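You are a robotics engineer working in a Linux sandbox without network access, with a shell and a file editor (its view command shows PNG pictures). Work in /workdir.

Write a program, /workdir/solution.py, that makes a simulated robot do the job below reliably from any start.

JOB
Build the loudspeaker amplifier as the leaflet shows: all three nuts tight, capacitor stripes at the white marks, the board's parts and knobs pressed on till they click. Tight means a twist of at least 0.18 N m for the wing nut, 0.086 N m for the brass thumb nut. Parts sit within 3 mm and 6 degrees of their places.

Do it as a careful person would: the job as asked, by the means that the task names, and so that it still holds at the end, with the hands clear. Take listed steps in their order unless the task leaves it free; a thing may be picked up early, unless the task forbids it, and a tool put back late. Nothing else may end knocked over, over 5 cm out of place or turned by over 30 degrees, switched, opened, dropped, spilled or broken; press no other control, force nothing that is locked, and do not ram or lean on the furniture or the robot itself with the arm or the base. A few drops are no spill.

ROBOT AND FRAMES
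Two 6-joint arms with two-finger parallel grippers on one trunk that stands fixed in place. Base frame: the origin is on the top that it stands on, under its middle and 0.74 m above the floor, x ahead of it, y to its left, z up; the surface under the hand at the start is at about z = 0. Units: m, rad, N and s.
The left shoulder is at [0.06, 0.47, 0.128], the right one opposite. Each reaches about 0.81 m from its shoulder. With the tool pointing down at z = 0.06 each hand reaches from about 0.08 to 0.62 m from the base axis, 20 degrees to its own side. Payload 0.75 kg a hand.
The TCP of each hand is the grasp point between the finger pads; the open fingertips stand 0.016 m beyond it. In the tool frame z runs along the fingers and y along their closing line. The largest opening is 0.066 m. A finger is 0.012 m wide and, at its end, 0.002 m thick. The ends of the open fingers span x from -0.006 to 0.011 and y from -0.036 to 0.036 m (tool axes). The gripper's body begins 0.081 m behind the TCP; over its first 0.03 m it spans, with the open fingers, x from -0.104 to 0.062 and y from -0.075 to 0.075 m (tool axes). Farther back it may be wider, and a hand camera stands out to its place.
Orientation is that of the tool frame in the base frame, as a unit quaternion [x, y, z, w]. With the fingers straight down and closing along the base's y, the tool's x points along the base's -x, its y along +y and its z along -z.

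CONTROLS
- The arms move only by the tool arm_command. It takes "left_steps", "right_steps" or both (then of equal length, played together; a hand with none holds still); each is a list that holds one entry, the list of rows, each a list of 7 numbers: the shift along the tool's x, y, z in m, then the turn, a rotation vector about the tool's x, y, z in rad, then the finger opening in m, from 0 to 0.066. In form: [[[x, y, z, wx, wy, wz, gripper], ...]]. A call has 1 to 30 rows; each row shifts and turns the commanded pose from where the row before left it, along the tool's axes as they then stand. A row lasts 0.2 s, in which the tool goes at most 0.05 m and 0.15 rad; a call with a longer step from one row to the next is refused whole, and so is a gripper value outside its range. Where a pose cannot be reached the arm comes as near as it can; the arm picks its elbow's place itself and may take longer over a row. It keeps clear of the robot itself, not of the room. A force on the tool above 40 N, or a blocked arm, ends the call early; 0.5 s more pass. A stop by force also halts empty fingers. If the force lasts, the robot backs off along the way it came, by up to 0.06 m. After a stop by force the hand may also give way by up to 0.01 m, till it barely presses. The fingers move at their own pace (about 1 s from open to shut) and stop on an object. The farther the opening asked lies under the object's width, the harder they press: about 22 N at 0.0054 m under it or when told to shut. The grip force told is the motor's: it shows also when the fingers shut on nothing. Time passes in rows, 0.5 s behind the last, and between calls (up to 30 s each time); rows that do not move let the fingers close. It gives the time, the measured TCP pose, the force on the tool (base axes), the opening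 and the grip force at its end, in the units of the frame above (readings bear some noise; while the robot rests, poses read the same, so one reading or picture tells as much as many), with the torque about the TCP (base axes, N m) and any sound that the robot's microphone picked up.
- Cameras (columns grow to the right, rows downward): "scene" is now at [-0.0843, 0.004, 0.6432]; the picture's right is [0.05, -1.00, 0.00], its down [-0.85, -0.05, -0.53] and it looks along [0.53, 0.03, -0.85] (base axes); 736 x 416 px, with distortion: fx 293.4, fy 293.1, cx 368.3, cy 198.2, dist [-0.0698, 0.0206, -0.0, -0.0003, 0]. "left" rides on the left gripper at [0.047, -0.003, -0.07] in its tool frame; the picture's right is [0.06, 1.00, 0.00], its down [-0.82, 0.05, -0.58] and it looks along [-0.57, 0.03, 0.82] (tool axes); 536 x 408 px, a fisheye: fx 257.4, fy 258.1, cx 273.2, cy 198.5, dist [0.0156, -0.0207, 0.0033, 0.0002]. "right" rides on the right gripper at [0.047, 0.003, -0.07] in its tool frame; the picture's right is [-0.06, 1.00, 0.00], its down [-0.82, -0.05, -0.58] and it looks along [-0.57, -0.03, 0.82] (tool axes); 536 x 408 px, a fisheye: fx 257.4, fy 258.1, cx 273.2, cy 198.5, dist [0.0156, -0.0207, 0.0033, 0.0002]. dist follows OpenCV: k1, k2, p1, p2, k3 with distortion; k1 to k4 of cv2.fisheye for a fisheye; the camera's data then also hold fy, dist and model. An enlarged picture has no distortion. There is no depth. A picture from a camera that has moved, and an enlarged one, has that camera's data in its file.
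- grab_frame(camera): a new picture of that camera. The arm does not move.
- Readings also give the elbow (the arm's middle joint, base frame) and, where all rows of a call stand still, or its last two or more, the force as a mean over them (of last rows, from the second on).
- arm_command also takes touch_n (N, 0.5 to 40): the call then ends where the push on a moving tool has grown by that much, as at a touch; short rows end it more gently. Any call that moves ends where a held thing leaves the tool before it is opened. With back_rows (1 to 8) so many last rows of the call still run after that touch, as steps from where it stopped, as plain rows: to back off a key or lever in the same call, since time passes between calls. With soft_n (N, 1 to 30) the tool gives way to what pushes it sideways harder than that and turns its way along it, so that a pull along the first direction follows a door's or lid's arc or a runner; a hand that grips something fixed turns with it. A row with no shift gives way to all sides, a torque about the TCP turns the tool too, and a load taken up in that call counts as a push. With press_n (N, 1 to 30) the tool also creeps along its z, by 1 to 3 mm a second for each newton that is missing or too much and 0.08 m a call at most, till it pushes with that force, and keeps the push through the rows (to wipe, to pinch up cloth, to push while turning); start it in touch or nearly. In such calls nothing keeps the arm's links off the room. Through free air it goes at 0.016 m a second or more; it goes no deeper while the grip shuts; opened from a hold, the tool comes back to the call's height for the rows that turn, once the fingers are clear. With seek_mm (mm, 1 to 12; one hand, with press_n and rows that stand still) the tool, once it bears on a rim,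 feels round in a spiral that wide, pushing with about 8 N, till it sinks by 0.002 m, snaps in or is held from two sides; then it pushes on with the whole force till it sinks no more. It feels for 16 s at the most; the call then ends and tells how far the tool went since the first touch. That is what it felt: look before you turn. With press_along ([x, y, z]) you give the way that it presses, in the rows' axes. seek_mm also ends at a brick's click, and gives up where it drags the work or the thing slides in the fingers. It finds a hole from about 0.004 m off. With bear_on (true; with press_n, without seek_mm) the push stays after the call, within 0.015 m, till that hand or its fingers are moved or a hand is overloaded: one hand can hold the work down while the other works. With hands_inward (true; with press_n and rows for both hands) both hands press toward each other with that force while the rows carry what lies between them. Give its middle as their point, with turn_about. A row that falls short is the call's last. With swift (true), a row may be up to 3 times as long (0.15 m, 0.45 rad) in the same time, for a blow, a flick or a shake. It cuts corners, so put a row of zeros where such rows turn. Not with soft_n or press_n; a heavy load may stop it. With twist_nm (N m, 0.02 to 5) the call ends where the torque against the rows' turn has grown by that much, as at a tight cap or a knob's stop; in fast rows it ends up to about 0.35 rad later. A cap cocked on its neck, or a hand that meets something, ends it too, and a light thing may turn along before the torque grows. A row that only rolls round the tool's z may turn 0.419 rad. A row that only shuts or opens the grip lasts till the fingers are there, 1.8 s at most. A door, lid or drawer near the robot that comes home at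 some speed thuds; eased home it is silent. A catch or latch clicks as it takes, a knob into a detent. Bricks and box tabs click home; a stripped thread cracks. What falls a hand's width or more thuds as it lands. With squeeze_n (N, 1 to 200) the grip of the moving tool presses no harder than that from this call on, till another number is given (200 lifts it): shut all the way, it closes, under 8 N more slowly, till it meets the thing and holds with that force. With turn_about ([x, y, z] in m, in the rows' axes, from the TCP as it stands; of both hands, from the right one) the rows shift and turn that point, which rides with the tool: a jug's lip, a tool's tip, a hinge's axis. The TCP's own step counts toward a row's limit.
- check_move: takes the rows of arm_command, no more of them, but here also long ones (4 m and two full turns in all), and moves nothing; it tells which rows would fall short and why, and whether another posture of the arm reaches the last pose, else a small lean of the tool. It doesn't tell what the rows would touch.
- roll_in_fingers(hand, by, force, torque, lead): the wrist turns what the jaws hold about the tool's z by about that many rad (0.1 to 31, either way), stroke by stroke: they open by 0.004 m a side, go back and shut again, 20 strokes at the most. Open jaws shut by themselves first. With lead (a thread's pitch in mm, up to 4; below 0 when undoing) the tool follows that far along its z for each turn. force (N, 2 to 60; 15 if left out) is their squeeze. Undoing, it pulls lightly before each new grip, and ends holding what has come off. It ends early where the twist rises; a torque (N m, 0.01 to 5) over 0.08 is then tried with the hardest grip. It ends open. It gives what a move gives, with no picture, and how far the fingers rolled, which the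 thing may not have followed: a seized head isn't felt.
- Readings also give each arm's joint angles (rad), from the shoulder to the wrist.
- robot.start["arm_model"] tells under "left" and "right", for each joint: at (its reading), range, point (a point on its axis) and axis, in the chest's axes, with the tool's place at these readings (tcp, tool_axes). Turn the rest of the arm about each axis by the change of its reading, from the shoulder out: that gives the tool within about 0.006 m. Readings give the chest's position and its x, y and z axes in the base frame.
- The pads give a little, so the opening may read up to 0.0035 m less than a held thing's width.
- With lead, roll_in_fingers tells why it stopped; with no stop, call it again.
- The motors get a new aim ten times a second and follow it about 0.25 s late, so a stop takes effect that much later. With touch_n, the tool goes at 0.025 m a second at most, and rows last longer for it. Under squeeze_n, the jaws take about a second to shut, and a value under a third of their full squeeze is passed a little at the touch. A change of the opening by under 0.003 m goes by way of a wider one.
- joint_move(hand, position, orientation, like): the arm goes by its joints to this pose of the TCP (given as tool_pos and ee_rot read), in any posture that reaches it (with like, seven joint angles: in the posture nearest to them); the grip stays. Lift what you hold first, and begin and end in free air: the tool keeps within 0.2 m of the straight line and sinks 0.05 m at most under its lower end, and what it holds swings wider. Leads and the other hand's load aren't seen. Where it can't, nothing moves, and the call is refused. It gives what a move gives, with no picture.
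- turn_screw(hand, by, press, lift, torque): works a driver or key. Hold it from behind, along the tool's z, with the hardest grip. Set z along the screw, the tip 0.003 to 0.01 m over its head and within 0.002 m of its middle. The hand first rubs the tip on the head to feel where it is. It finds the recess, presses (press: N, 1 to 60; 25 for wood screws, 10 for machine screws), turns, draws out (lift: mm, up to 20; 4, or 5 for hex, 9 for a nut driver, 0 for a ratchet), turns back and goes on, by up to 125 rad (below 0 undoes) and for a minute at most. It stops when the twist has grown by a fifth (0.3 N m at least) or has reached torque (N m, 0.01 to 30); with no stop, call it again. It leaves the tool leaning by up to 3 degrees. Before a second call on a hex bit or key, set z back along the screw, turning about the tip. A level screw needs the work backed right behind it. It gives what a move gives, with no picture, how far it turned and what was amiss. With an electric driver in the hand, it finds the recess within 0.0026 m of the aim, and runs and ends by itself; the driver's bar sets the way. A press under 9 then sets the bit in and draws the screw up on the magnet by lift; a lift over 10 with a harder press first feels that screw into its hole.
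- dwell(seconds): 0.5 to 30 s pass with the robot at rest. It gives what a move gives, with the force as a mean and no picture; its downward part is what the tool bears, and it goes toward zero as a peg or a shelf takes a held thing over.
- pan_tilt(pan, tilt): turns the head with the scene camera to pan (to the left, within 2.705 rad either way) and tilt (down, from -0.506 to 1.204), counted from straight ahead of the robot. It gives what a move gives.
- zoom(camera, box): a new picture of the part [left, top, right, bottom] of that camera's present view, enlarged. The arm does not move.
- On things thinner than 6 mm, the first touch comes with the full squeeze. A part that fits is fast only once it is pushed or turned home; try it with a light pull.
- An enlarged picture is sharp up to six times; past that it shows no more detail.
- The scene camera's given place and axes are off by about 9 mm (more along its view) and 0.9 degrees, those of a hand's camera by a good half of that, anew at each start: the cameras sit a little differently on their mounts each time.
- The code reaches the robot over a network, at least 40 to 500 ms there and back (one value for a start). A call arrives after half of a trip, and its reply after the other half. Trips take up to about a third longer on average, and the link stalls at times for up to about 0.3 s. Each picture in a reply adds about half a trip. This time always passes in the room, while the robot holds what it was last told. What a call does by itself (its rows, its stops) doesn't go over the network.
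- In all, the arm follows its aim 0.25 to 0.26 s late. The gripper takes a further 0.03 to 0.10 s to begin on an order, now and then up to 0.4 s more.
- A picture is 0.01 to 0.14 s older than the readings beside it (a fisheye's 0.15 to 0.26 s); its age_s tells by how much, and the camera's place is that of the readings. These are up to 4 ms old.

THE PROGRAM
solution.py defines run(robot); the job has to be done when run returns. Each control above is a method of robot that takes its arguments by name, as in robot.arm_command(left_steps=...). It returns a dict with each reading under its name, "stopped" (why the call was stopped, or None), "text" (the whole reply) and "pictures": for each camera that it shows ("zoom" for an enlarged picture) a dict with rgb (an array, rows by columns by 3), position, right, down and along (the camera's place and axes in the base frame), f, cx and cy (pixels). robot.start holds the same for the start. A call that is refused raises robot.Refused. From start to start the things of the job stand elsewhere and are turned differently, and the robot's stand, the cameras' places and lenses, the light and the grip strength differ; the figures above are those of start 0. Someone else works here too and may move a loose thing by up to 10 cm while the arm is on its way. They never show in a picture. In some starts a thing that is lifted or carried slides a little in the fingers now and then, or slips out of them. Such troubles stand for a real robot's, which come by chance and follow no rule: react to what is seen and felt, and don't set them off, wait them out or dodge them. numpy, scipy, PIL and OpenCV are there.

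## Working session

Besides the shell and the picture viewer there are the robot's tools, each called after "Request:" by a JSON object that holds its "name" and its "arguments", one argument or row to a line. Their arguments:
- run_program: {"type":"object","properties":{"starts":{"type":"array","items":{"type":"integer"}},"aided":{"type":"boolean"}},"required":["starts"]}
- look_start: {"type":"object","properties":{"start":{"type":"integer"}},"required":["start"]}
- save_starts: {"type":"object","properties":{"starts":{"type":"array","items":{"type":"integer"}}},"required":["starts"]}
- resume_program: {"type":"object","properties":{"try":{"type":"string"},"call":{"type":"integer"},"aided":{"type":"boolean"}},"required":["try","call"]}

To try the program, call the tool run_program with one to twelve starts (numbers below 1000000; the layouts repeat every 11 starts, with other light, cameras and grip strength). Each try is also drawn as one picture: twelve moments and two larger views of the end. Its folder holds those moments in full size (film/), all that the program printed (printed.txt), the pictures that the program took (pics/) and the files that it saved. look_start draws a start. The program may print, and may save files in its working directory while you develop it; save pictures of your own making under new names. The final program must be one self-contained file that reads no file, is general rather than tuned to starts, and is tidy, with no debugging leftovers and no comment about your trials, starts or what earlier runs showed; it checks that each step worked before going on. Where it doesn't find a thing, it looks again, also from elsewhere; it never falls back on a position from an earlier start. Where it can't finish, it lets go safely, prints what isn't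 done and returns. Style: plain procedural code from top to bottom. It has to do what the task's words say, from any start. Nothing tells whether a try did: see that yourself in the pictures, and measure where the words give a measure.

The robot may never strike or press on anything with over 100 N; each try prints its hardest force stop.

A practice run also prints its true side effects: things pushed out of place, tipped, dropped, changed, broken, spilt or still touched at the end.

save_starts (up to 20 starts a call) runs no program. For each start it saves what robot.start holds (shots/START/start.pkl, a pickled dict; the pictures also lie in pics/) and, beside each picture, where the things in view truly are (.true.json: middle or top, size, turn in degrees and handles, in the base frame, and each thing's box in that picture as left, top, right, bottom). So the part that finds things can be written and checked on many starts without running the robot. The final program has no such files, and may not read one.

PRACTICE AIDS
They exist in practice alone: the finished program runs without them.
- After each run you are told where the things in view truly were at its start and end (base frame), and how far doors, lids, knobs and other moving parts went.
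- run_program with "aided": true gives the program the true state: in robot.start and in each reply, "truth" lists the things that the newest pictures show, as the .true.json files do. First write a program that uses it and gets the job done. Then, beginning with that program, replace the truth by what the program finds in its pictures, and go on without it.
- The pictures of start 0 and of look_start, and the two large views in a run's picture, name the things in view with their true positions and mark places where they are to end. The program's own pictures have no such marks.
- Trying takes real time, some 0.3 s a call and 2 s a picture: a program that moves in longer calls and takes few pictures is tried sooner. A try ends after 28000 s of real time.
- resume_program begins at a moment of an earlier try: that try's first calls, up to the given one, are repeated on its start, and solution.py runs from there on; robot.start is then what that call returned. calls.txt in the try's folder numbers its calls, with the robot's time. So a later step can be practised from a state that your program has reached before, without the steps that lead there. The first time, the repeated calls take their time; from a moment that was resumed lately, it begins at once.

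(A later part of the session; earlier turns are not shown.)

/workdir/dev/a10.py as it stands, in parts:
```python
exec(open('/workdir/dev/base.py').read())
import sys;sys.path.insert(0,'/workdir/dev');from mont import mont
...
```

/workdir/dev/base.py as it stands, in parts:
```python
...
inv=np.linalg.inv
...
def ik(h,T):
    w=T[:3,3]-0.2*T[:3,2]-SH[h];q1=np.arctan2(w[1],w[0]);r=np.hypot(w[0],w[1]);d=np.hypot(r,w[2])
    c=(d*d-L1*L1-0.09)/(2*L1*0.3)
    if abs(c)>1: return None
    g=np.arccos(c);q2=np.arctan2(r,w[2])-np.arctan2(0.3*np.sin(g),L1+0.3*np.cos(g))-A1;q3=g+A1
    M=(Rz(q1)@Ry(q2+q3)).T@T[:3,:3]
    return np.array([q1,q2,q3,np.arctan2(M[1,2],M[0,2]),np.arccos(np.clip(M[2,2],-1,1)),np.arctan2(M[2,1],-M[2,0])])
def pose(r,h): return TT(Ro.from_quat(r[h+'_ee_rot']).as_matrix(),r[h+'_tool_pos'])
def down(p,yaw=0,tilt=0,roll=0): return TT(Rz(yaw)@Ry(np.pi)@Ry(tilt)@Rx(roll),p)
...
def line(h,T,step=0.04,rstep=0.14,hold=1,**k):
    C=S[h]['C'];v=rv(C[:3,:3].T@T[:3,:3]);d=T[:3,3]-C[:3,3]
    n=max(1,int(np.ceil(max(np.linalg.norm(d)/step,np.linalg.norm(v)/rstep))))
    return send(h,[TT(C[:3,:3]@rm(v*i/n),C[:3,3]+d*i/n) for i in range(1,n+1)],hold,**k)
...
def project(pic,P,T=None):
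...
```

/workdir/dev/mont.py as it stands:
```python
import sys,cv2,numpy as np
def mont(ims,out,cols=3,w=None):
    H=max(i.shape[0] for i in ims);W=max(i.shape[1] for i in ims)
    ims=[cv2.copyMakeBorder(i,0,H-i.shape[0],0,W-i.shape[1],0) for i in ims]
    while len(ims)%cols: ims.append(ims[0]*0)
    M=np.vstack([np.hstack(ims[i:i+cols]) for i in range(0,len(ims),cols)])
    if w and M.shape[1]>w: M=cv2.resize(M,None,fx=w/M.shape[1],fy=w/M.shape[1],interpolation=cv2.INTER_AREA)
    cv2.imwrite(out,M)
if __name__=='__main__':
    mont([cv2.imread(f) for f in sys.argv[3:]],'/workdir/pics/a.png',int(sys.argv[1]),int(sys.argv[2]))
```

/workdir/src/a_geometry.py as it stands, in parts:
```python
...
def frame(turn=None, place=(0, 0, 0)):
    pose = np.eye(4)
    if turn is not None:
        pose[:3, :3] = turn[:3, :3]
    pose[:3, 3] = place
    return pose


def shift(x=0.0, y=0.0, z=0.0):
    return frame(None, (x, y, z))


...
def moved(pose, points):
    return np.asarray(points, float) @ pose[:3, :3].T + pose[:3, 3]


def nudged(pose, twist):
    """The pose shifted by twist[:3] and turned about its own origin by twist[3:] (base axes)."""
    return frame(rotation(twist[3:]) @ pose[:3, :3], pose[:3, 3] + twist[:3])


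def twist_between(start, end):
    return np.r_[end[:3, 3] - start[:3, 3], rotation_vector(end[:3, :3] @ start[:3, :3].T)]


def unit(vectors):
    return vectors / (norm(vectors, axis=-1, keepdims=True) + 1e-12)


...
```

```bash
cd /workdir
cat > dev/load.py <<'E'
import pickle,glob,json,cv2,numpy as np
def loadrun(run):
    d=sorted(glob.glob('/workdir/runs/%s*'%run))[-1]
    L=pickle.load(open(d+'/log.pkl','rb'))
    files=sorted(f for f in glob.glob(d+'/pics/*.png') if not f.split('/')[-1].startswith('000'))
    P=[e for e in L if e['kind']=='pic']
    assert len(P)==len(files),(len(P),len(files))
    for e,f in zip(P,files):
        e['pic']=list(e['pics'].values())[0];e['file']=f
    return L,P
def getpic(e):
    p=dict(e['pic'])
    if 'rgb' not in p: p['rgb']=cv2.imread(e['file'])[:,:,::-1].copy()
    return p
E
python3 - <<'E'
exec(open('dev/base.py').read());exec(open('dev/load.py').read())
for s in range(22,33):
    L,P=loadrun('010_start%d'%s)
    p=P[0]['pic'];print(s,np.round(p['position'],3),round(p['f']),round(p['cx']),round(p['cy']),[ (round(e['pic']['f'],1),round(e['pic']['cx'],1),round(e['pic']['cy'],1)) for e in P[1:3]],round(P[17]['pic']['f']))
    for e in L:
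        if e.get('stopped'): h=e['hand'];print('   ',e['stopped'][:90],ik(h,pose(e,h)),pose(e,h)[:3,3],e[h+'_elbow'])
E
ls runs/010_start22/pics | head -12
```

```text
22 [-0.083  0.     0.644] 324 368 198 [(1785.0, 1551.3, 698.7), (1867.6, 885.6, 710.6)] 325
23 [-0.083  0.     0.644] 329 368 198 [(1818.4, 1553.5, 699.3), (1899.8, 886.0, 710.9)] 325
24 [-0.084  0.     0.644] 313 368 198 [(1725.0, 1550.1, 698.1), (1805.3, 885.1, 709.9)] 325
25 [-0.083  0.     0.644] 297 368 198 [(1626.8, 1547.3, 696.8), (1705.2, 884.2, 709.3)] 325
26 [-0.084 -0.     0.644] 353 368 198 [(1966.9, 1557.0, 700.9), (2048.8, 886.6, 712.1)] 325
27 [-0.084  0.     0.644] 334 368 198 [(1852.8, 1554.1, 699.7), (1935.6, 886.4, 711.3)] 325
28 [-0.084 -0.     0.644] 385 368 198 [(2166.4, 1563.4, 703.3), (2249.2, 888.5, 713.9)] 325
29 [-0.083 -0.     0.644] 375 368 198 [(2103.6, 1561.7, 702.5), (2187.3, 888.5, 713.6)] 325
    stopped in row 7 (left hand): the arm was blocked (upper arm on something outside); the co [-1.0592 -0.3841  2.2452  0.3517  1.2768  1.3444] [0.2322 0.298  0.1538] [0.0337, 0.5208, 0.4269]
30 [-0.083 -0.     0.644] 362 368 198 [(2024.1, 1558.8, 701.5), (2107.9, 887.7, 712.8)] 325
    stopped in row 12 (left hand): the arm was blocked; the commanded pose is now the measured [-0.8528 -0.3778  2.0802  0.0135  1.3519 -2.1333] [0.2327 0.2763 0.1902] [0.0223, 0.5116, 0.4277]
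31 [-0.084 -0.     0.644] 343 368 198 [(1908.0, 1555.8, 700.3), (1990.3, 886.5, 711.7)] 325
32 [-0.083 -0.     0.644] 358 368 198 [(1999.1, 1558.7, 701.7), (2080.7, 887.3, 712.5)] 325
000_left.json
000_left.png
000_right.json
000_right.png
000_scene.json
000_scene.png
005_scene.json
005_scene.png
006_zoom.json
006_zoom.png
007_zoom.json
007_zoom.png
```

```bash
cd /workdir && python3 - <<'E'
exec(open('dev/base.py').read());exec(open('dev/load.py').read())
import sys;sys.path.insert(0,'dev')
from mont import mont
ims=[]
for s in range(22,33):
    L,P=loadrun('010_start%d'%s)
    p=getpic(P[0])
    X,Y=np.meshgrid(np.arange(0.85,-0.15,-0.0025),np.arange(0.8,-0.6,-0.0035),indexing='ij')
    X,Y=np.meshgrid(np.arange(0.85,-0.15,-0.003),np.arange(0.8,-0.6,-0.003),indexing='ij')
    uv=project(p,np.c_[X.ravel(),Y.ravel(),0*X.ravel()]).astype('f').reshape(*X.shape,2)
    im=cv2.remap(p['rgb'],uv,None,1)[:,:,::-1].copy()
    for y in(0.5,0.6,0.7,-0.3,-0.4): cv2.line(im,(int((0.8-y)/.003),0),(int((0.8-y)/.003),400),(0,255,255),1)
    for x in(0.5,0.6): cv2.line(im,(0,int((0.85-x)/.003)),(500,int((0.85-x)/.003)),(0,255,0),1)
    cv2.putText(im,str(s%11),(5,20),0,0.7,(0,255,255),2);ims.append(im)
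mont(ims,'pics/a.png',4,1870)
E
```

```text
(no output)
```

View /workdir/pics/a.png

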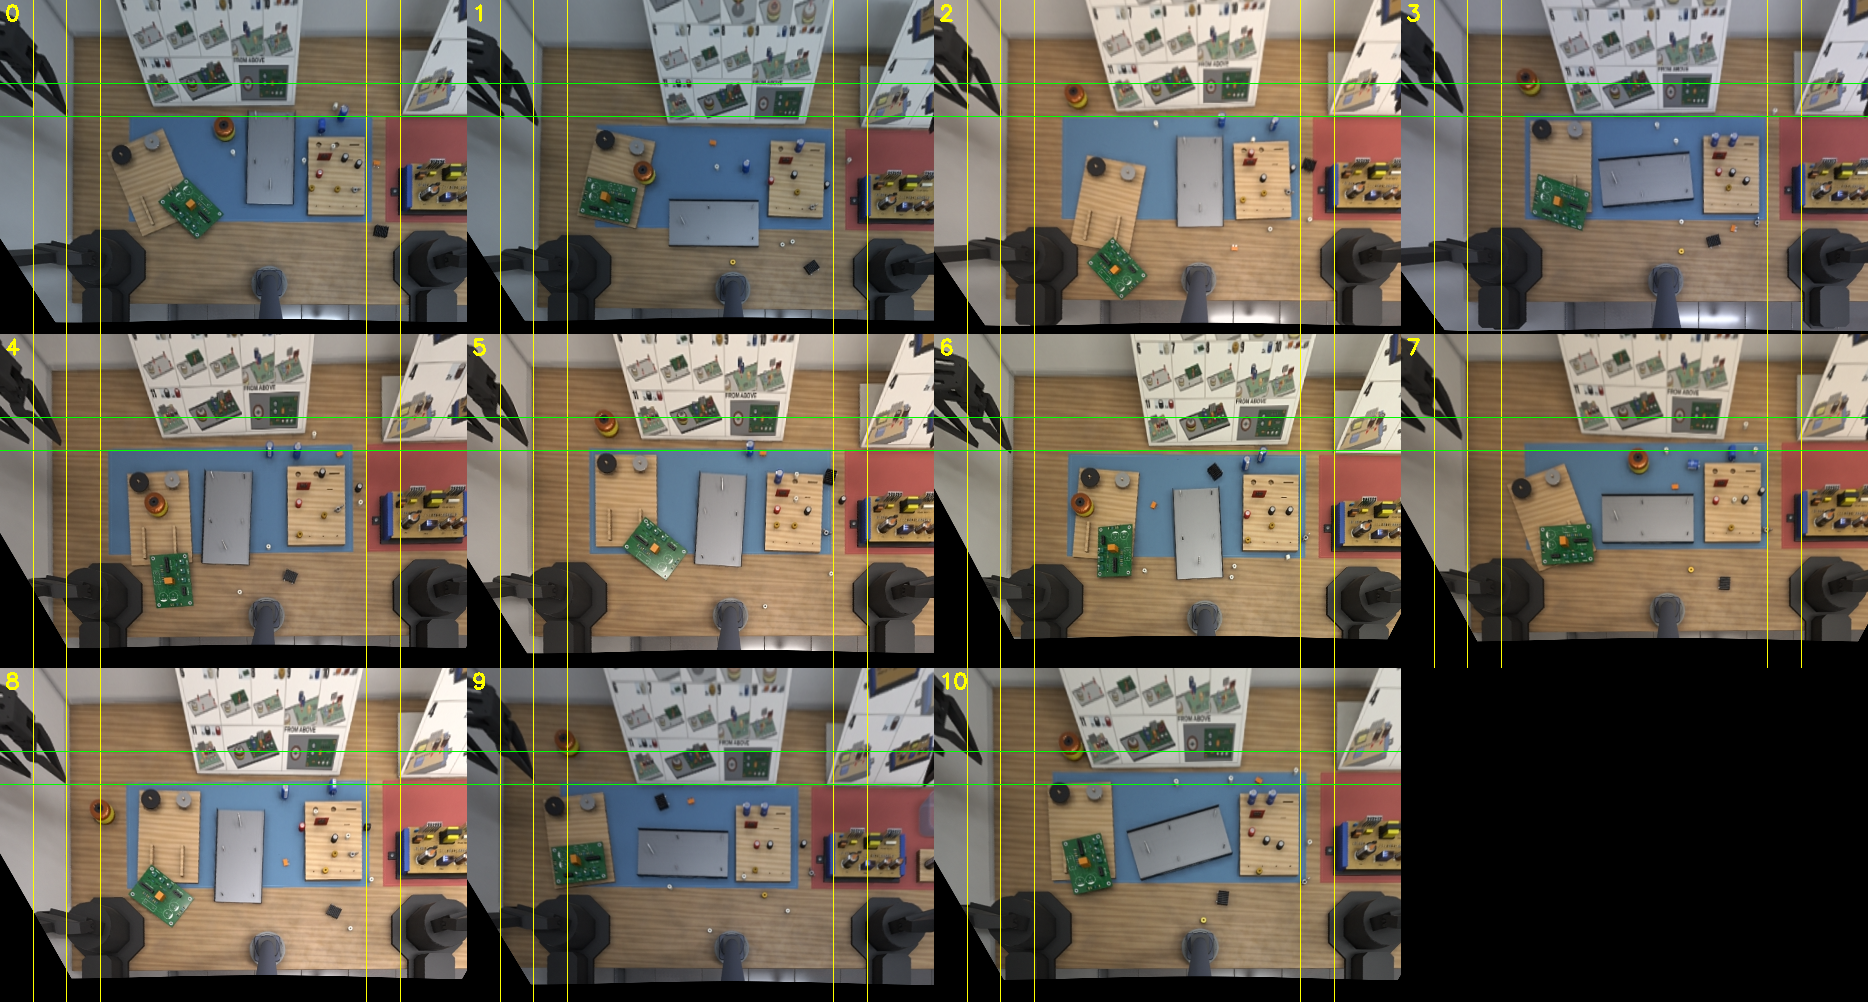

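```bash
cd /workdir && cat >> dev/load.py <<'E'
def mosaic(tiles,f=None):
    f=f or min(t['f'] for t in tiles)
    lo=np.min([[-t['cx']/t['f'],-t['cy']/t['f']] for t in tiles],0);hi=np.max([[(t['rgb'].shape[1]-t['cx'])/t['f'],(t['rgb'].shape[0]-t['cy'])/t['f']] for t in tiles],0)
    W,H=((hi-lo)*f).astype(int);cx,cy=-lo*f
    im=np.zeros((H,W,3),'u1')
    for t in tiles:
        s=f/t['f'];M=np.array([[s,0,cx-s*t['cx']],[0,s,cy-s*t['cy']]])
        cv2.warpAffine(t['rgb'],M,(W,H),im,cv2.INTER_LINEAR,cv2.BORDER_TRANSPARENT)
    return dict(tiles[0],rgb=im,f=f,cx=cx,cy=cy)
E
python3 - <<'E'
exec(open('dev/base.py').read());exec(open('dev/load.py').read())
L,P=loadrun('010_start31')
m=mosaic([getpic(e) for e in P[1:17]]);print(m['rgb'].shape)
cv2.imwrite('pics/a.png',m['rgb'][150:1250,900:2700,::-1])
E
```

```text
(1551, 2772, 3)
```

View /workdir/pics/a.png

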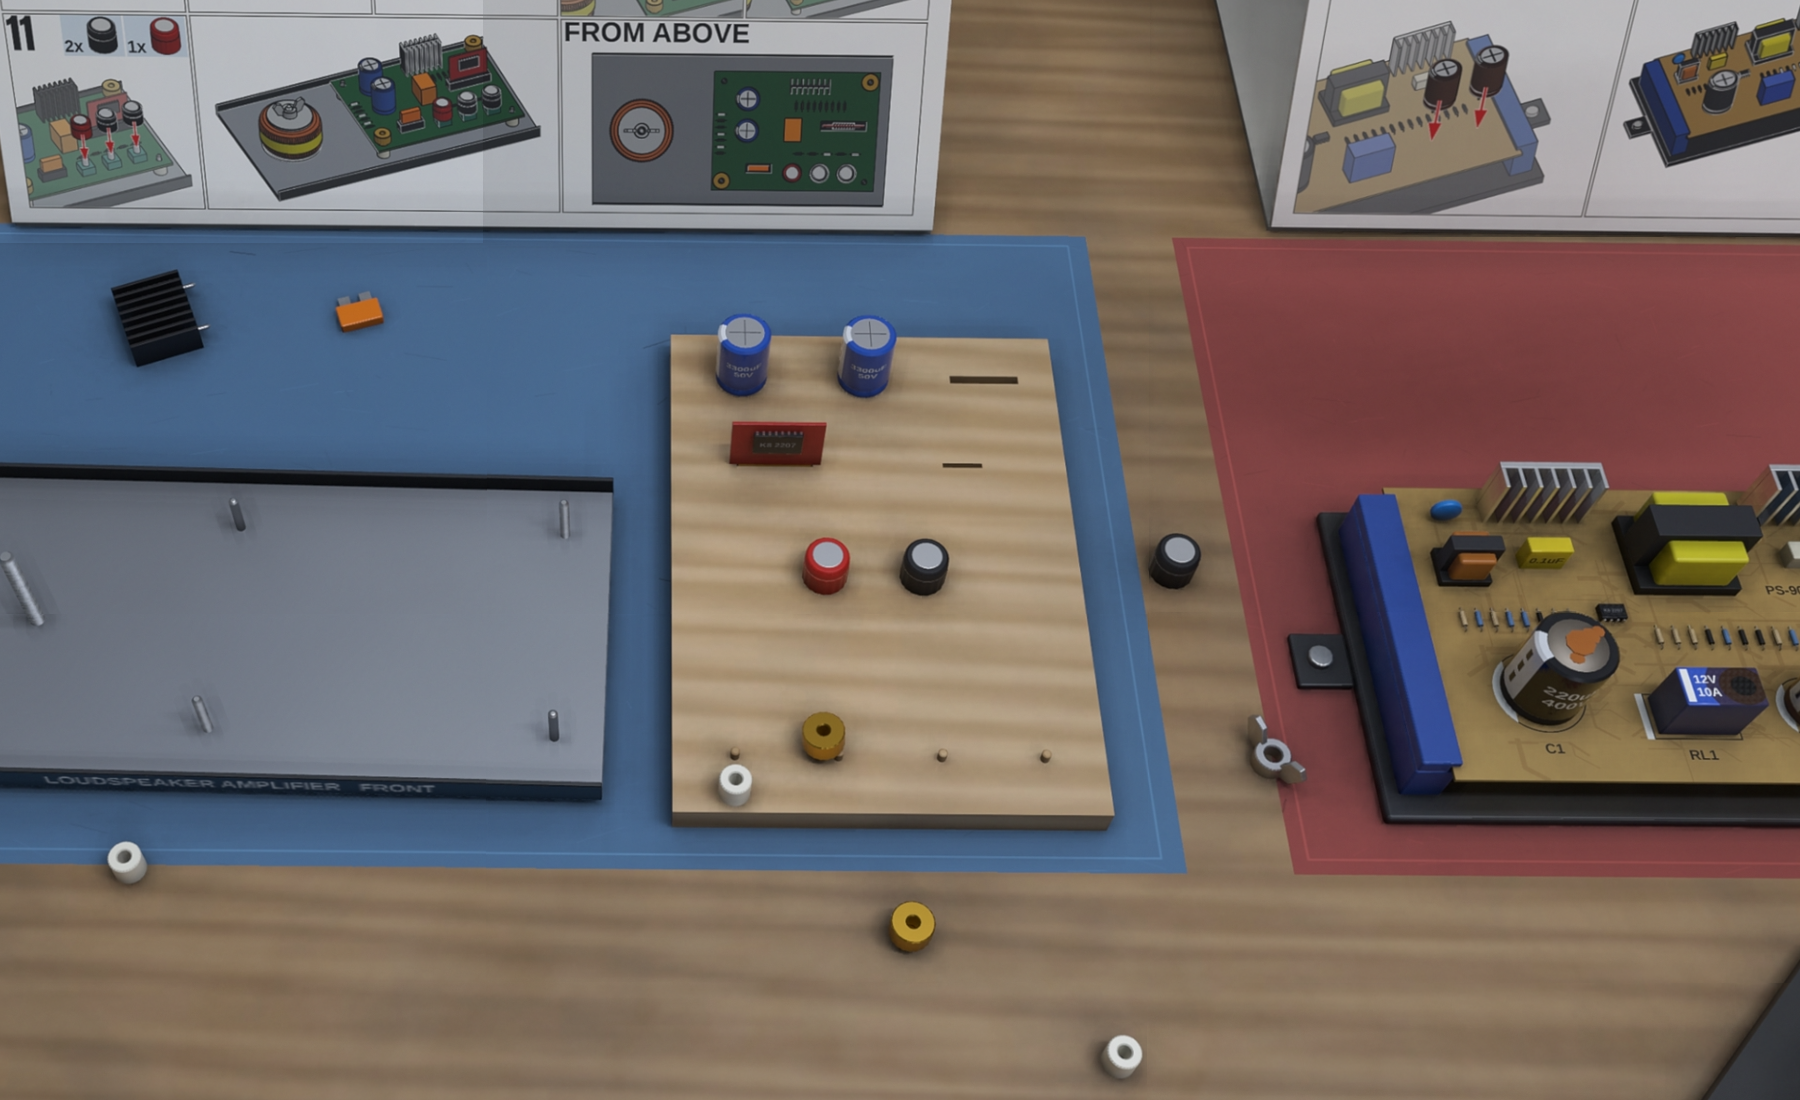

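```bash
cd /workdir && cat > src/b_shapes.py <<'E'

# ---------------------------------------------------------------- drawings of the things

# Hue (degrees), saturation and brightness ranges of each paint in a white-balanced picture.
PAINTS = {
    'any': (0, 360, 0.0, 1.0, 0.0, 2.0),
    'black': (0, 360, 0.0, 0.6, 0.0, 0.27),
    'white': (0, 360, 0.0, 0.2, 0.5, 2.0),
    'grey': (0, 360, 0.0, 0.2, 0.33, 2.0),
    'metal': (0, 360, 0.0, 0.26, 0.22, 2.0),
    'shade': (0, 360, 0.0, 1.0, 0.0, 0.5),
    'red': (350, 368, 0.62, 1.0, 0.2, 2.0),
    'orange': (18, 34, 0.65, 1.0, 0.3, 2.0),
    'copper': (12, 32, 0.55, 1.0, 0.2, 2.0),
    'brass': (35, 52, 0.6, 1.0, 0.2, 2.0),
    'yellow': (48, 68, 0.5, 1.0, 0.25, 2.0),
    'green': (115, 160, 0.35, 1.0, 0.12, 2.0),
    'teal': (150, 195, 0.25, 1.0, 0.12, 2.0),
    'blue': (219, 240, 0.5, 1.0, 0.15, 2.0),
    'mat': (198, 216, 0.3, 0.75, 0.15, 2.0),
    'wood': (25, 45, 0.18, 0.55, 0.2, 2.0),
}
PAINT = {name: index for index, name in enumerate(PAINTS)}
PAINT_RANGES = np.array(list(PAINTS.values()), np.float32)
BLOCK_FACES = ((0, 3, 1), (4, 5, 7), (0, 1, 4), (1, 2, 5), (2, 3, 6), (3, 0, 7))
BLOCK_EDGES = ((4, 5), (5, 6), (6, 7), (7, 4), (0, 1), (1, 2), (2, 3), (3, 0), (0, 4), (1, 5), (2, 6), (3, 7))


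def block(paint, bottom, top, radius=0.0):
    """A convex solid between two quadrilaterals; with a radius, the upright cylinder inside it."""
    return PAINT[paint], np.array([*bottom, *top], float) * MM, radius * MM


def box(paint, x, y, length, width, low, high, radius=0.0):
    corners = [(x + a * length / 2, y + b * width / 2) for a, b in ((-1, -1), (1, -1), (1, 1), (-1, 1))]
    return block(paint, [(*c, low) for c in corners], [(*c, high) for c in corners], radius)


def rod(paint, x, y, diameter, low, high):
    return box(paint, x, y, diameter, diameter, low, high, diameter / 2)


def edge_points(corners, radius, pitch):
    """Points along a solid's edges: place, direction, rank along the edge, side (for a cylinder's flanks)."""
    flat = corners[4:, 2].min() - corners[:4, 2].max() < 0.25 * MM and abs(corners[4, 2] - corners[0, 2]) < MM
    lines = [(corners[a], corners[b], 0) for a, b in BLOCK_EDGES[:4 if flat else 12]]
    runs = []
    if radius:
        low, high = corners[:4].mean(0), corners[4:].mean(0)
        lines = [] if flat else [(low, high, -1), (low, high, 1)]
        count = max(12, int(2 * np.pi * radius / pitch + 0.37))
        angle = np.arange(count) * 2 * np.pi / count
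        out = np.c_[np.cos(angle), np.sin(angle), 0 * angle]
        for middle in [high] if flat else [high, low]:
            runs.append(np.c_[middle + radius * out, np.cross(UP, out), np.arange(count), 0 * angle])
    for start, end, side in lines:
        count = int(norm(end - start) / pitch + 0.37)
        rank = np.arange(count)
        runs.append(np.c_[start + np.outer((rank + 0.5) / max(count, 1), end - start),
                          np.tile(unit(end - start), (count, 1)), rank - count // 2, np.full(count, side)])
    return np.vstack(runs)


def shape_of(solids, pitch=0.5):
    """Packs solids into arrays for ray casting and for drawing their edges."""
    corners = np.array([solid[1] for solid in solids])
    middle = corners.mean(1)
    faces = corners[:, np.array(BLOCK_FACES)]
    normal = unit(np.cross(faces[:, :, 1] - faces[:, :, 0], faces[:, :, 2] - faces[:, :, 0]))
    normal *= np.sign(((faces[:, :, 0] - middle[:, None]) * normal).sum(2))[..., None]
    runs = [edge_points(solid[1], solid[2], pitch * MM) for solid in solids]
    points = np.vstack(runs)
    low, high = corners.min((0, 1)), corners.max((0, 1))
    return dict(paint=np.array([solid[0] for solid in solids]), radius=np.array([solid[2] for solid in solids]),
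                middle=middle, extent=norm(corners - middle[:, None], axis=2).max(1), normal=normal,
                offset=(faces[:, :, 0] * normal).sum(2), point=points[:, :3], direction=points[:, 3:6],
                rank=points[:, 6].astype(int), side=points[:, 7], pitch=pitch * MM,
                owner=np.repeat(np.arange(len(solids)), [len(run) for run in runs]),
                low=low, high=high, centre=(low + high) / 2, size=norm(high - low) / 2)

E
cat > src/d_vision.py <<'E'

# ---------------------------------------------------------------- matching drawings to pictures

def pixels(picture, points):
    seen = moved(inv(picture['pose']), points)
    return picture['f'] * seen[..., :2] / np.maximum(seen[..., 2:], 1e-3) + picture['centre']


def rays_through(picture, spots):
    flat = (np.asarray(spots, float) - picture['centre']) / picture['f']
    return np.concatenate([flat, np.ones_like(flat[..., :1])], -1) @ picture['pose'][:3, :3].T


def on_level(picture, spots, height):
    """Where the lines of sight through these pixels meet a level plane."""
    rays, eye = rays_through(picture, spots), picture['pose'][:3, 3]
    return eye + rays * (height - eye[2]) / np.minimum(rays[..., 2:], -1e-3)


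def cast(shape, pose, eye, rays):
    """Distance to the first solid along each unit ray (inf for none), and that solid's paint."""
    eye, rays = moved(inv(pose), eye), rays @ pose[:3, :3]
    towards = shape['middle'] - eye
    ray, solid = np.nonzero((towards ** 2).sum(1) - (rays @ towards.T) ** 2 < shape['extent'] ** 2)
    slope = np.einsum('kpc,kc->kp', shape['normal'][solid], rays[ray]) + 1e-12
    crossing = (shape['offset'] - shape['normal'] @ eye)[solid] / slope
    radius = np.where(shape['radius'] > 0, shape['radius'], 10.0)[solid]
    a = (rays[ray, :2] ** 2).sum(1) + 1e-12
    b = (rays[ray, :2] * towards[solid, :2]).sum(1)
    square = b * b - a * ((towards[solid, :2] ** 2).sum(1) - radius ** 2)
    root = np.sqrt(np.maximum(square, 0))
    near = np.maximum(np.where(slope < 0, crossing, -np.inf).max(1), (b - root) / a)
    far = np.minimum(np.where(slope > 0, crossing, np.inf).min(1), (b + root) / a)
    hits = np.nonzero((square > 0) & (near < far) & (near > 0))[0]
    hits = hits[np.argsort(-near[hits])]
    distance, paint = np.full(len(rays), np.inf), np.zeros(len(rays), int)
    distance[ray[hits]], paint[ray[hits]] = near[hits], shape['paint'][solid[hits]]
    return distance, paint


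def cast_all(things, eye, rays):
    """As cast, for several (shape, pose) pairs; also tells which of them is hit (-1 for none)."""
    distance, paint, which = np.full(len(rays), np.inf), np.zeros(len(rays), int), np.full(len(rays), -1)
    for index, (shape, pose) in enumerate(things):
        reach, colour = cast(shape, pose, eye, rays)
        nearer = reach < distance
        distance[nearer], paint[nearer], which[nearer] = reach[nearer], colour[nearer], index
    return distance, paint, which


def outline(picture, shape, pose, others=(), step=5.0):
    """The thing's edges as this picture should show them, with the paints on their two sides."""
    eye = picture['pose'][:3, 3]
    local_eye = moved(inv(pose), eye)
    pixel = max(norm(local_eye - shape['centre']), 0.05) / picture['f']
    use = np.nonzero(shape['rank'] % max(1, int(step * pixel / shape['pitch'] + 0.5)) == 0)[0]
    local, side = shape['point'][use], shape['side'][use, None]
    away = (local_eye - local) * [1, 1, 0]
    share = np.minimum(shape['radius'][shape['owner'][use], None] * abs(side) / norm(away, axis=1)[:, None], 1)
    local = local + share ** 2 * away + side * share * np.sqrt(1 - share ** 2) * np.cross(UP, away)
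    point = moved(pose, local)
    spot = pixels(picture, point)
    height, width = picture['rgb'].shape[:2]
    keep = (spot > 3).all(1) & (spot < [width - 4, height - 4]).all(1) & ((point - eye) @ picture['pose'][:3, 2] > 0.02)
    use, local, point, spot = use[keep], local[keep], point[keep], spot[keep]
    things = [(shape, pose), *others]
    along = pixels(picture, point + 0.1 * MM * shape['direction'][use] @ pose[:3, :3].T) - spot
    keep = cast_all(things, eye, unit(point - eye))[0] > norm(point - eye, axis=1) - 0.3 * MM
    keep &= norm(along, axis=1) > 0.2 * 0.1 * MM * picture['f'] / norm(point - eye, axis=1)
    local, point, spot, normal = local[keep], point[keep], spot[keep], unit(along[keep])[:, ::-1] * [1, -1]
    rays = unit(rays_through(picture, np.vstack([spot - 1.2 * normal, spot + 1.2 * normal])))
    distance, paint, which = (value.reshape(2, -1) for value in cast_all(things, eye, rays))
    flip = distance[1] < distance[0]
    normal[flip] *= -1
    paint[:, flip], which[:, flip] = paint[::-1, flip], which[::-1, flip]
    keep = (which[0] == 0) & (paint[0] != paint[1])
    return dict(local=local[keep], spot=spot[keep], normal=normal[keep], inner=paint[0, keep], outer=paint[1, keep])


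def to_hsv(picture, rgb):
    return cv2.cvtColor(rgb.astype(np.float32) * picture['gain'], cv2.COLOR_RGB2HSV)


def likeness(hsv, paint):
    """How well colours fit a paint, from 0 to 1."""
    hue0, hue1, sat0, sat1, val0, val1 = np.moveaxis(PAINT_RANGES[paint], -1, 0)
    hue = np.abs((hsv[..., 0] - (hue0 + hue1) / 2 + 180) % 360 - 180) - (hue1 - hue0) / 2
    sat = np.maximum(sat0 - hsv[..., 1], hsv[..., 1] - sat1)
    val = np.maximum(val0 - hsv[..., 2], hsv[..., 2] - val1)
    return np.clip(1 - np.maximum(np.maximum(hue / 8, sat / 0.12), val / 0.12), 0, 1)


def match_edges(picture, edges, span):
    """Looks up to span pixels to both sides of each edge point: offset of the best edge, and its merit."""
    steps = np.arange(-span - 3, span + 4, dtype=np.float32)
    across = edges['spot'][:, None] + edges['normal'][:, None] * steps[:, None]
    along = edges['normal'][:, None, ::-1] * [1, -1]
    profile = sum(cv2.remap(picture['rgb'], (across + k * along).astype(np.float32), None, cv2.INTER_LINEAR,
                            borderMode=cv2.BORDER_REPLICATE).astype(np.float32) for k in (-1.2, 0, 1.2)) / 3
    change = norm(profile[:, 2:] - profile[:, :-2], axis=2) / (20 + 0.25 * profile[:, 1:-1].max(2))
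    hsv = to_hsv(picture, profile)
    inner, outer = (likeness(hsv, edges[side][:, None]) for side in ('inner', 'outer'))
    before, after = np.maximum(inner[:, :-6], inner[:, 1:-5]), np.minimum(inner[:, 6:], inner[:, 5:-1])
    beyond = np.where(edges['outer'][:, None] == PAINT['any'], 1 - after, np.maximum(outer[:, 6:], outer[:, 5:-1]))
    left, middle, right = change[:, 1:-3], change[:, 2:-2], change[:, 3:-1]
    merit = middle ** 2 / (middle ** 2 + 0.3 ** 2) * (0.2 + 0.8 * before) * (0.4 + 0.6 * beyond)
    merit *= (middle >= left) & (middle > right)
    best = (merit * (1 - 0.5 * (steps[3:-3] / span) ** 2) * (1 + 0.1 * np.minimum(middle, 2))).argmax(1)
    pick = np.arange(len(best)), best
    fine = 0.5 * (right - left)[pick] / np.maximum((2 * middle - left - right)[pick], 1e-6)
    return best - span + np.clip(fine, -0.5, 0.5), merit[pick]


def spread(shifts, turns, axes=np.eye(3)):
    """The weight of a belief about a pose, from its spreads (mm and degrees) along three axes."""
    weight = np.zeros((6, 6))
    weight[:3, :3] = axes[:3, :3] / (np.ones(3) * shifts * MM) ** 2 @ axes[:3, :3].T
    weight[3:, 3:] = axes[:3, :3] / np.radians(np.ones(3) * turns) ** 2 @ axes[:3, :3].T
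    return weight


def edge_slopes(picture, point, normal, origin):
    """How each edge point moves across its edge (pixels) when the thing is nudged."""
    seen = moved(inv(picture['pose']), point)
    slope = np.c_[normal, -(normal * seen[:, :2]).sum(1) / seen[:, 2]] * picture['f'] / seen[:, 2:]
    slope = slope @ picture['pose'][:3, :3].T
    return np.c_[slope, np.cross(point - origin, slope)]


def fit(picture, shape, pose, belief, others=(), spans=(8, 5, 3, 2), expected=None, step=5.0):
    """Moves the drawing onto the picture's edges. The belief ties it to the expected pose.

    Gives the pose, a score from 0 to 1, the number of edge points in view and what they tell (a weight).
    """
    expected = pose if expected is None else expected
    found = dict(pose=pose, score=0.0, count=0, weight=np.zeros((6, 6)))
    for span in spans:
        edges = outline(picture, shape, pose, others, step)
        if len(edges['spot']) < 8:
            return found
        offset, merit = match_edges(picture, edges, span)
        goal = edges['spot'] + offset[:, None] * edges['normal']
        for scale in (span, span / 2, span / 3, span / 4):
            point = moved(pose, edges['local'])
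            miss = ((goal - pixels(picture, point)) * edges['normal']).sum(1)
            slopes = edge_slopes(picture, point, edges['normal'], pose[:3, 3])
            trust = merit / (1 + (miss / scale) ** 2) ** 2 / 1.5
            weight = slopes.T * trust @ slopes
            pull = slopes.T @ (trust * miss) + belief @ twist_between(pose, expected)
            pose = nudged(pose, np.linalg.solve(weight + belief, pull))
        found = dict(pose=pose, score=float(np.mean(merit / (1 + (miss / 1.2) ** 4))), count=len(miss), weight=weight)
    return found


def facing(picture, point, radius, pixel):
    """The picture around a point, as a camera turned towards it would show it at this size of pixel."""
    eye = picture['pose'][:3, 3]
    along = unit(point - eye)
    right = unit(np.cross(picture['pose'][:3, 1], along))
    half = int(radius / pixel) + 4
    view = dict(pose=frame(np.c_[right, np.cross(along, right), along], eye), f=norm(point - eye) / pixel,
                centre=np.array([half, half], float), gain=picture['gain'])
    finer = int(np.clip(picture['f'] / view['f'] + 0.5, 1, 4))
    axis = (np.arange((2 * half + 1) * finer) + 0.5) / finer - 0.5
    source = pixels(picture, eye + rays_through(view, np.stack(np.meshgrid(axis, axis), -1))).astype(np.float32)
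    rgb = cv2.remap(picture['rgb'], source, None, cv2.INTER_LINEAR, borderMode=cv2.BORDER_REPLICATE)
    view['rgb'] = cv2.resize(rgb, (2 * half + 1, 2 * half + 1), interpolation=cv2.INTER_AREA)
    return view


def search(picture, shape, poses, reach, others=(), detail=22):
    """Slides the drawing, in each of these poses, up to reach over the picture. Gives the poses, best first."""
    pixel = shape['size'] / detail
    view = facing(picture, moved(poses[0], shape['centre']), reach + 1.3 * shape['size'], pixel)
    smooth = cv2.GaussianBlur(view['rgb'].astype(np.float32), (0, 0), 0.7)
    scale = 4 * (20 + 0.25 * smooth.max(2))
    dx, dy = cv2.Sobel(smooth, -1, 1, 0), cv2.Sobel(smooth, -1, 0, 1)
    strength = [norm(dx * np.cos(a) + dy * np.sin(a), axis=2) / scale for a in np.arange(8) * np.pi / 8]
    strength = [np.maximum(strength[k] - 0.7 * strength[(k + 4) % 8], 0) for k in range(8)]
    hsv = to_hsv(view, view['rgb'])
    maps = np.array([cv2.blur(s / (s + 0.25), (2, 2), anchor=(0, 0)) for s in strength] +
                    [likeness(hsv, paint) for paint in range(len(PAINTS))], np.float32)
    side, limit = maps.shape[1], int(reach / pixel)
    slides = np.stack(np.meshgrid(*[np.arange(-limit, limit + 1)] * 2), -1).reshape(-1, 2)
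    slides = slides[norm(slides, axis=1) <= limit + 0.5]
    results = []
    for pose in poses:
        edges = outline(view, shape, pose, others, 2.5)
        if len(edges['spot']) < 8:
            continue
        way = np.round(np.arctan2(edges['normal'][:, 1], edges['normal'][:, 0]) * 8 / np.pi).astype(int) % 8
        free = edges['outer'] == PAINT['any']
        layer = np.r_[way, 8 + edges['inner'], 8 + np.where(free, edges['inner'], edges['outer'])]
        spot = np.vstack([edges['spot'], edges['spot'] + 0.5 - 1.6 * edges['normal'],
                          edges['spot'] + 0.5 + 1.6 * edges['normal']]).astype(int).clip(limit, side - 1 - limit)
        weight = np.r_[np.full(len(way), 0.45), np.full(len(way), 0.35), np.where(free, -0.2, 0.2)].astype(np.float32)
        index = ((layer * side + spot[:, 1]) * side + spot[:, 0]).astype(np.int32)
        score = maps.ravel()[(slides @ [1, side]).astype(np.int32)[:, None] + index] @ weight + 0.2 * free.sum()
        middle = moved(pose, shape['centre'])
        place = on_level(view, pixels(view, middle) + slides[score.argmax()], middle[2])
        results.append((score.max() / (len(way) + 4), shift(*(place - middle)) @ pose))
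    return [pose for _, pose in sorted(results, key=lambda result: -result[0])]

E
cat > dev/lab.py <<'E'
import sys,os,time,pickle,glob
sys.path.insert(0,'/workdir/dev')
for _f in sorted(glob.glob('/workdir/src/*.py')): exec(compile(open(_f).read(),_f,'exec'))
exec(open('/workdir/dev/load.py').read())
from mont import mont
np.set_printoptions(precision=3,suppress=True,linewidth=170)
def topic(p,gain=(1,1,1)):
    return dict(rgb=p['rgb'],f=p['f'],centre=np.array([p['cx'],p['cy']]),pose=frame(np.array([p['right'],p['down'],p['along']]).T@np.eye(3),p['position']),gain=np.array(gain,'f')/255)
def ortho(p):
    u,_,v=np.linalg.svd(p['pose'][:3,:3]);p['pose'][:3,:3]=u@v;return p
def draw(pic,things,scale=1,others=(),crop=True,step=3,margin=1.15,size=None):
    E=[outline(pic,s,T,[t for j,t in enumerate(things) if j!=i]+list(others),step) for i,(s,T) in enumerate(things)]
    im=pic['rgb'][:,:,::-1];o=np.zeros(2,int)
    sp=np.vstack([e['spot'] for e in E])
    if crop and len(sp):
        c=(sp.min(0)+sp.max(0))/2;h=(sp.max(0)-sp.min(0))/2*margin+6
        if size: h[:]=h.max()
        o=np.maximum(c-h,0).astype(int);e=(c+h).astype(int);im=im[o[1]:e[1],o[0]:e[0]]
    if size: scale=size/max(im.shape[:2])
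    im=cv2.resize(im,None,fx=scale,fy=scale,interpolation=cv2.INTER_CUBIC if scale>1 else cv2.INTER_AREA)
    for e in E:
        if len(e['spot'])==0: continue
        off,m=match_edges(pic,e,2)
        for s,a,b in zip((e['spot']-o+0.5)*scale-0.5,off,m):
            cv2.circle(im,tuple(int(v) for v in s*8),7,(0,255,0) if abs(a)<1 and b>0.3 else (255,0,255),-1,cv2.LINE_AA,3)
    return im
def show(ims,cols=3,w=1800): mont(ims,'/workdir/pics/a.png',cols,w)
def rdpose(r,h):
    from scipy.spatial.transform import Rotation as Ro
    return frame(Ro.from_quat(r[h+'_ee_rot']).as_matrix(),r[h+'_tool_pos'])
def fitdims(build,par,views,free=None,rounds=(6,4,3,2,2),prior=1.5,verbose=True):
    """views: dicts pic,pose,belief,others(,key: views with one key share the pose)"""
    par=dict(par);free=list(par) if free is None else free;p0=dict(par)
    for v in views: v.setdefault('exp',v['pose'].copy())
    for span in rounds:
        mk=lambda p,v:build(p,v) if build.__code__.co_argcount==2 else build(p)
        n=len(free);A=np.eye(n)/prior**2;b=np.array([p0[k]-par[k] for k in free])/prior**2;keep=[]
        cache={}
        for v in views:
            ck=v.get('w')
            if ck not in cache:
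                sh=mk(par,v);cache[ck]=sh,[mk(dict(par,**{k:par[k]+1e-5}),v) for k in free]
            sh,D=cache[ck];pic=v['pic']
            r=fit(pic,sh,v['pose'],v['belief'],v.get('others',()),(span,),v['exp'],step=3);v['pose']=r['pose'];v['score']=r['score']
            e=outline(pic,sh,v['pose'],v.get('others',()),3)
            if len(e['spot'])<8: continue
            off,m=match_edges(pic,e,span);w=m/(1+(off/(span/2.))**2)**2
            eye=moved(inv(v['pose']),pic['pose'][:3,3])
            def loc(s):
                l=s['point'];side=s['side'][:,None];away=(eye-l)*[1,1,0];sh_=np.minimum(s['radius'][s['owner'],None]*abs(side)/norm(away,axis=1)[:,None],1)
                return l+sh_**2*away+side*sh_*np.sqrt(1-sh_**2)*np.cross(UP,away)
            from scipy.spatial import cKDTree
            L=loc(sh);idx=cKDTree(L).query(e['local'])[1]
            Jp=edge_slopes(pic,moved(v['pose'],e['local']),e['normal'],v['pose'][:3,3])
            Jd=np.array([(Jp[:,:3]*((loc(d)[idx]-L[idx])@v['pose'][:3,:3].T)).sum(1)/1e-5 if len(d['point'])==len(L) else 0*off for d in D]).T
            Hp=inv(Jp.T*w@Jp+v['belief']);X=Jd.T*w@Jp;gp=Jp.T@(w*off)+v['belief']@twist_between(v['pose'],v['exp'])
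            A+=Jd.T*w@Jd-X@Hp@X.T;b+=Jd.T@(w*off)-X@Hp@gp;keep.append((v,Hp,X,gp))
        d=np.linalg.solve(A,b)
        for k,x in zip(free,d): par[k]+=x
        for v,Hp,X,gp in keep: v['pose']=nudged(v['pose'],Hp@(gp-X.T@d))
    sd=np.sqrt(np.diag(inv(A)))
    if verbose: print(' '.join('%s=%.2f(%.2f)'%(k,par[k],s) for k,s in zip(free,sd)),'| score %.2f'%np.mean([v['score'] for v in views]))
    return par
E
python3 - <<'E'
exec(open('dev/lab.py').read())
L,P=loadrun('010_start27')
ims=[getpic(e)['rgb'][:,:,::-1] for e in P if e['cam']=='left']
show([ims[i] for i in (0,1,2,3,4,5,6,7)],4,1800)
E
```

```text
(no output)
```

View /workdir/pics/a.png

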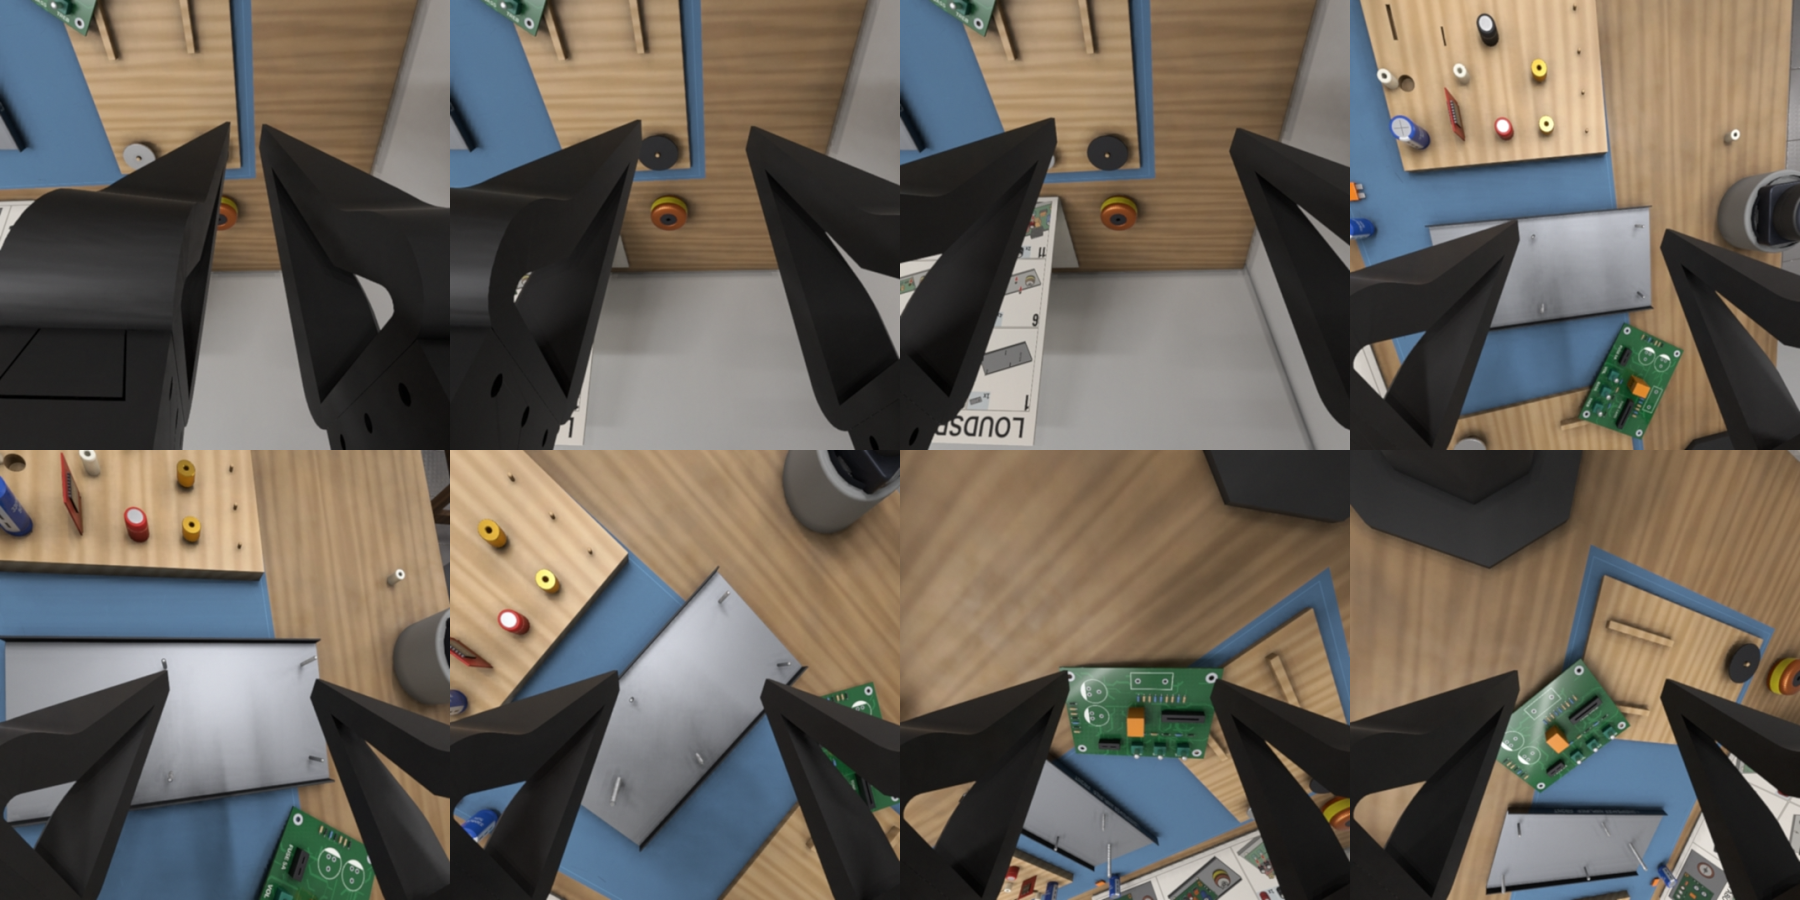

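```bash
cd /workdir && cat > dev/f1.py <<'E'
exec(open('dev/lab.py').read())
L,P=loadrun('009')
e={x['tag']:x for x in P}
def cam(t):
    p=ortho(topic(getpic(e[t])));p['pose']=inv(rdpose(e[t]['read'],'right'))@p['pose'];return p
a,b=cam('fz0.066'),cam('fz0.03');print(a['pose'])
def tri(pa,pb,s):
    o=[a['pose'][:3,3]-[0,s*0.0659/2,0],b['pose'][:3,3]-[0,s*0.0301/2,0]];d=[unit(rays_through(a,(np.array(pa)+.5)/1.5-.5)),unit(rays_through(b,(np.array(pb)+.5)/1.5-.5))]
    A=sum(np.eye(3)-np.outer(x,x) for x in d);return np.linalg.solve(A,sum((np.eye(3)-np.outer(x,x))@y for x,y in zip(d,o)))*1000
for pa,pb,s in(((148,259),(308,249),-1),((167,335),(318,323),-1),((137,259),(296,249),-1),((100,395),(281,384),-1),((37,803),(244,803),-1),((744,222),(578,231),1),((729,303),(573,311),1),((758,221),(592,230),1)): print(tri(pa,pb,s))
E
python3 dev/f1.py
```

```text
[[-0.059 -0.817 -0.574  0.047]
 [ 0.998 -0.049 -0.034  0.002]
 [-0.    -0.575  0.818 -0.069]
 [ 0.     0.     0.     1.   ]]
[ 8.892  4.815 15.217]
[-0.554  4.838 15.032]
[ 8.739  3.406 15.726]
[ 2.812  3.11  -2.409]
[-19.397   0.405 -31.526]
[ 8.859  4.545 16.277]
[-1.152  4.593 16.31 ]
[ 8.83   6.104 16.405]
```

```bash
cd /workdir && cat > dev/f2.py <<'E'
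exec(open('dev/lab.py').read())
def fing(p,v):
    S=[]
    for s in(-1,1):
        h=v['w']*500
        S.append(block('black',[(x,s*(h+y),-30) for x,y in((p['Xb'],p['g']),(p['Xa'],p['g']),(p['Xa'],p['T']),(p['Xb'],p['T']))],[(x,s*(h+y),16) for x,y in((p['xb'],p['g0']),(p['xa'],p['g0']),(p['xa'],p['t']),(p['xb'],p['t']))]))
    return shape_of(S,0.5)
par=dict(xa=5,xb=-5,t=1.5,g0=0,Xa=17,Xb=-17,g=1,T=22)
V=[]
for s in range(22,33):
    L,P=loadrun('010_start%d'%s)
    for e in P:
        if e['tag']=='finger':
            h=e['cam'];p=ortho(topic(getpic(e)));p['pose']=inv(rdpose(e['read'],h))@p['pose']
            V.append(dict(pic=p,pose=np.eye(4),belief=spread(4,0.5),w=round(e['read'][h+'_width'],4),h=h,s=s))
if __name__=='__main__':
  ims=[]
  for v in V[:6]:
    sh=fing(par,v);r=fit(v['pic'],sh,v['pose'],v['belief'],spans=(30,20,10,5));print(r['score'],twist_between(np.eye(4),r['pose'])*1000)
    ims.append(draw(v['pic'],[(sh,r['pose'])],crop=False))
  show(ims,3,1500)
E
python3 dev/f2.py
```

```text
0.3564031547915327 [ 4.179 -0.464 -3.511  5.176 54.191 -6.123]
0.3791179920279848 [ 3.96   0.312 -3.916 14.082 55.477  9.612]
0.33317360314854105 [ 3.355  0.017 -2.401 -0.792 23.235 -1.701]
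0.39545756597629267 [ 0.746  3.791 -4.362 -2.426 45.408  2.105]
0.37691351153188846 [ 1.922  3.948 -7.131  3.521 43.703  7.961]
0.3878133736444601 [ 1.79   3.45  -7.23  16.529 -5.539  3.01 ]
```

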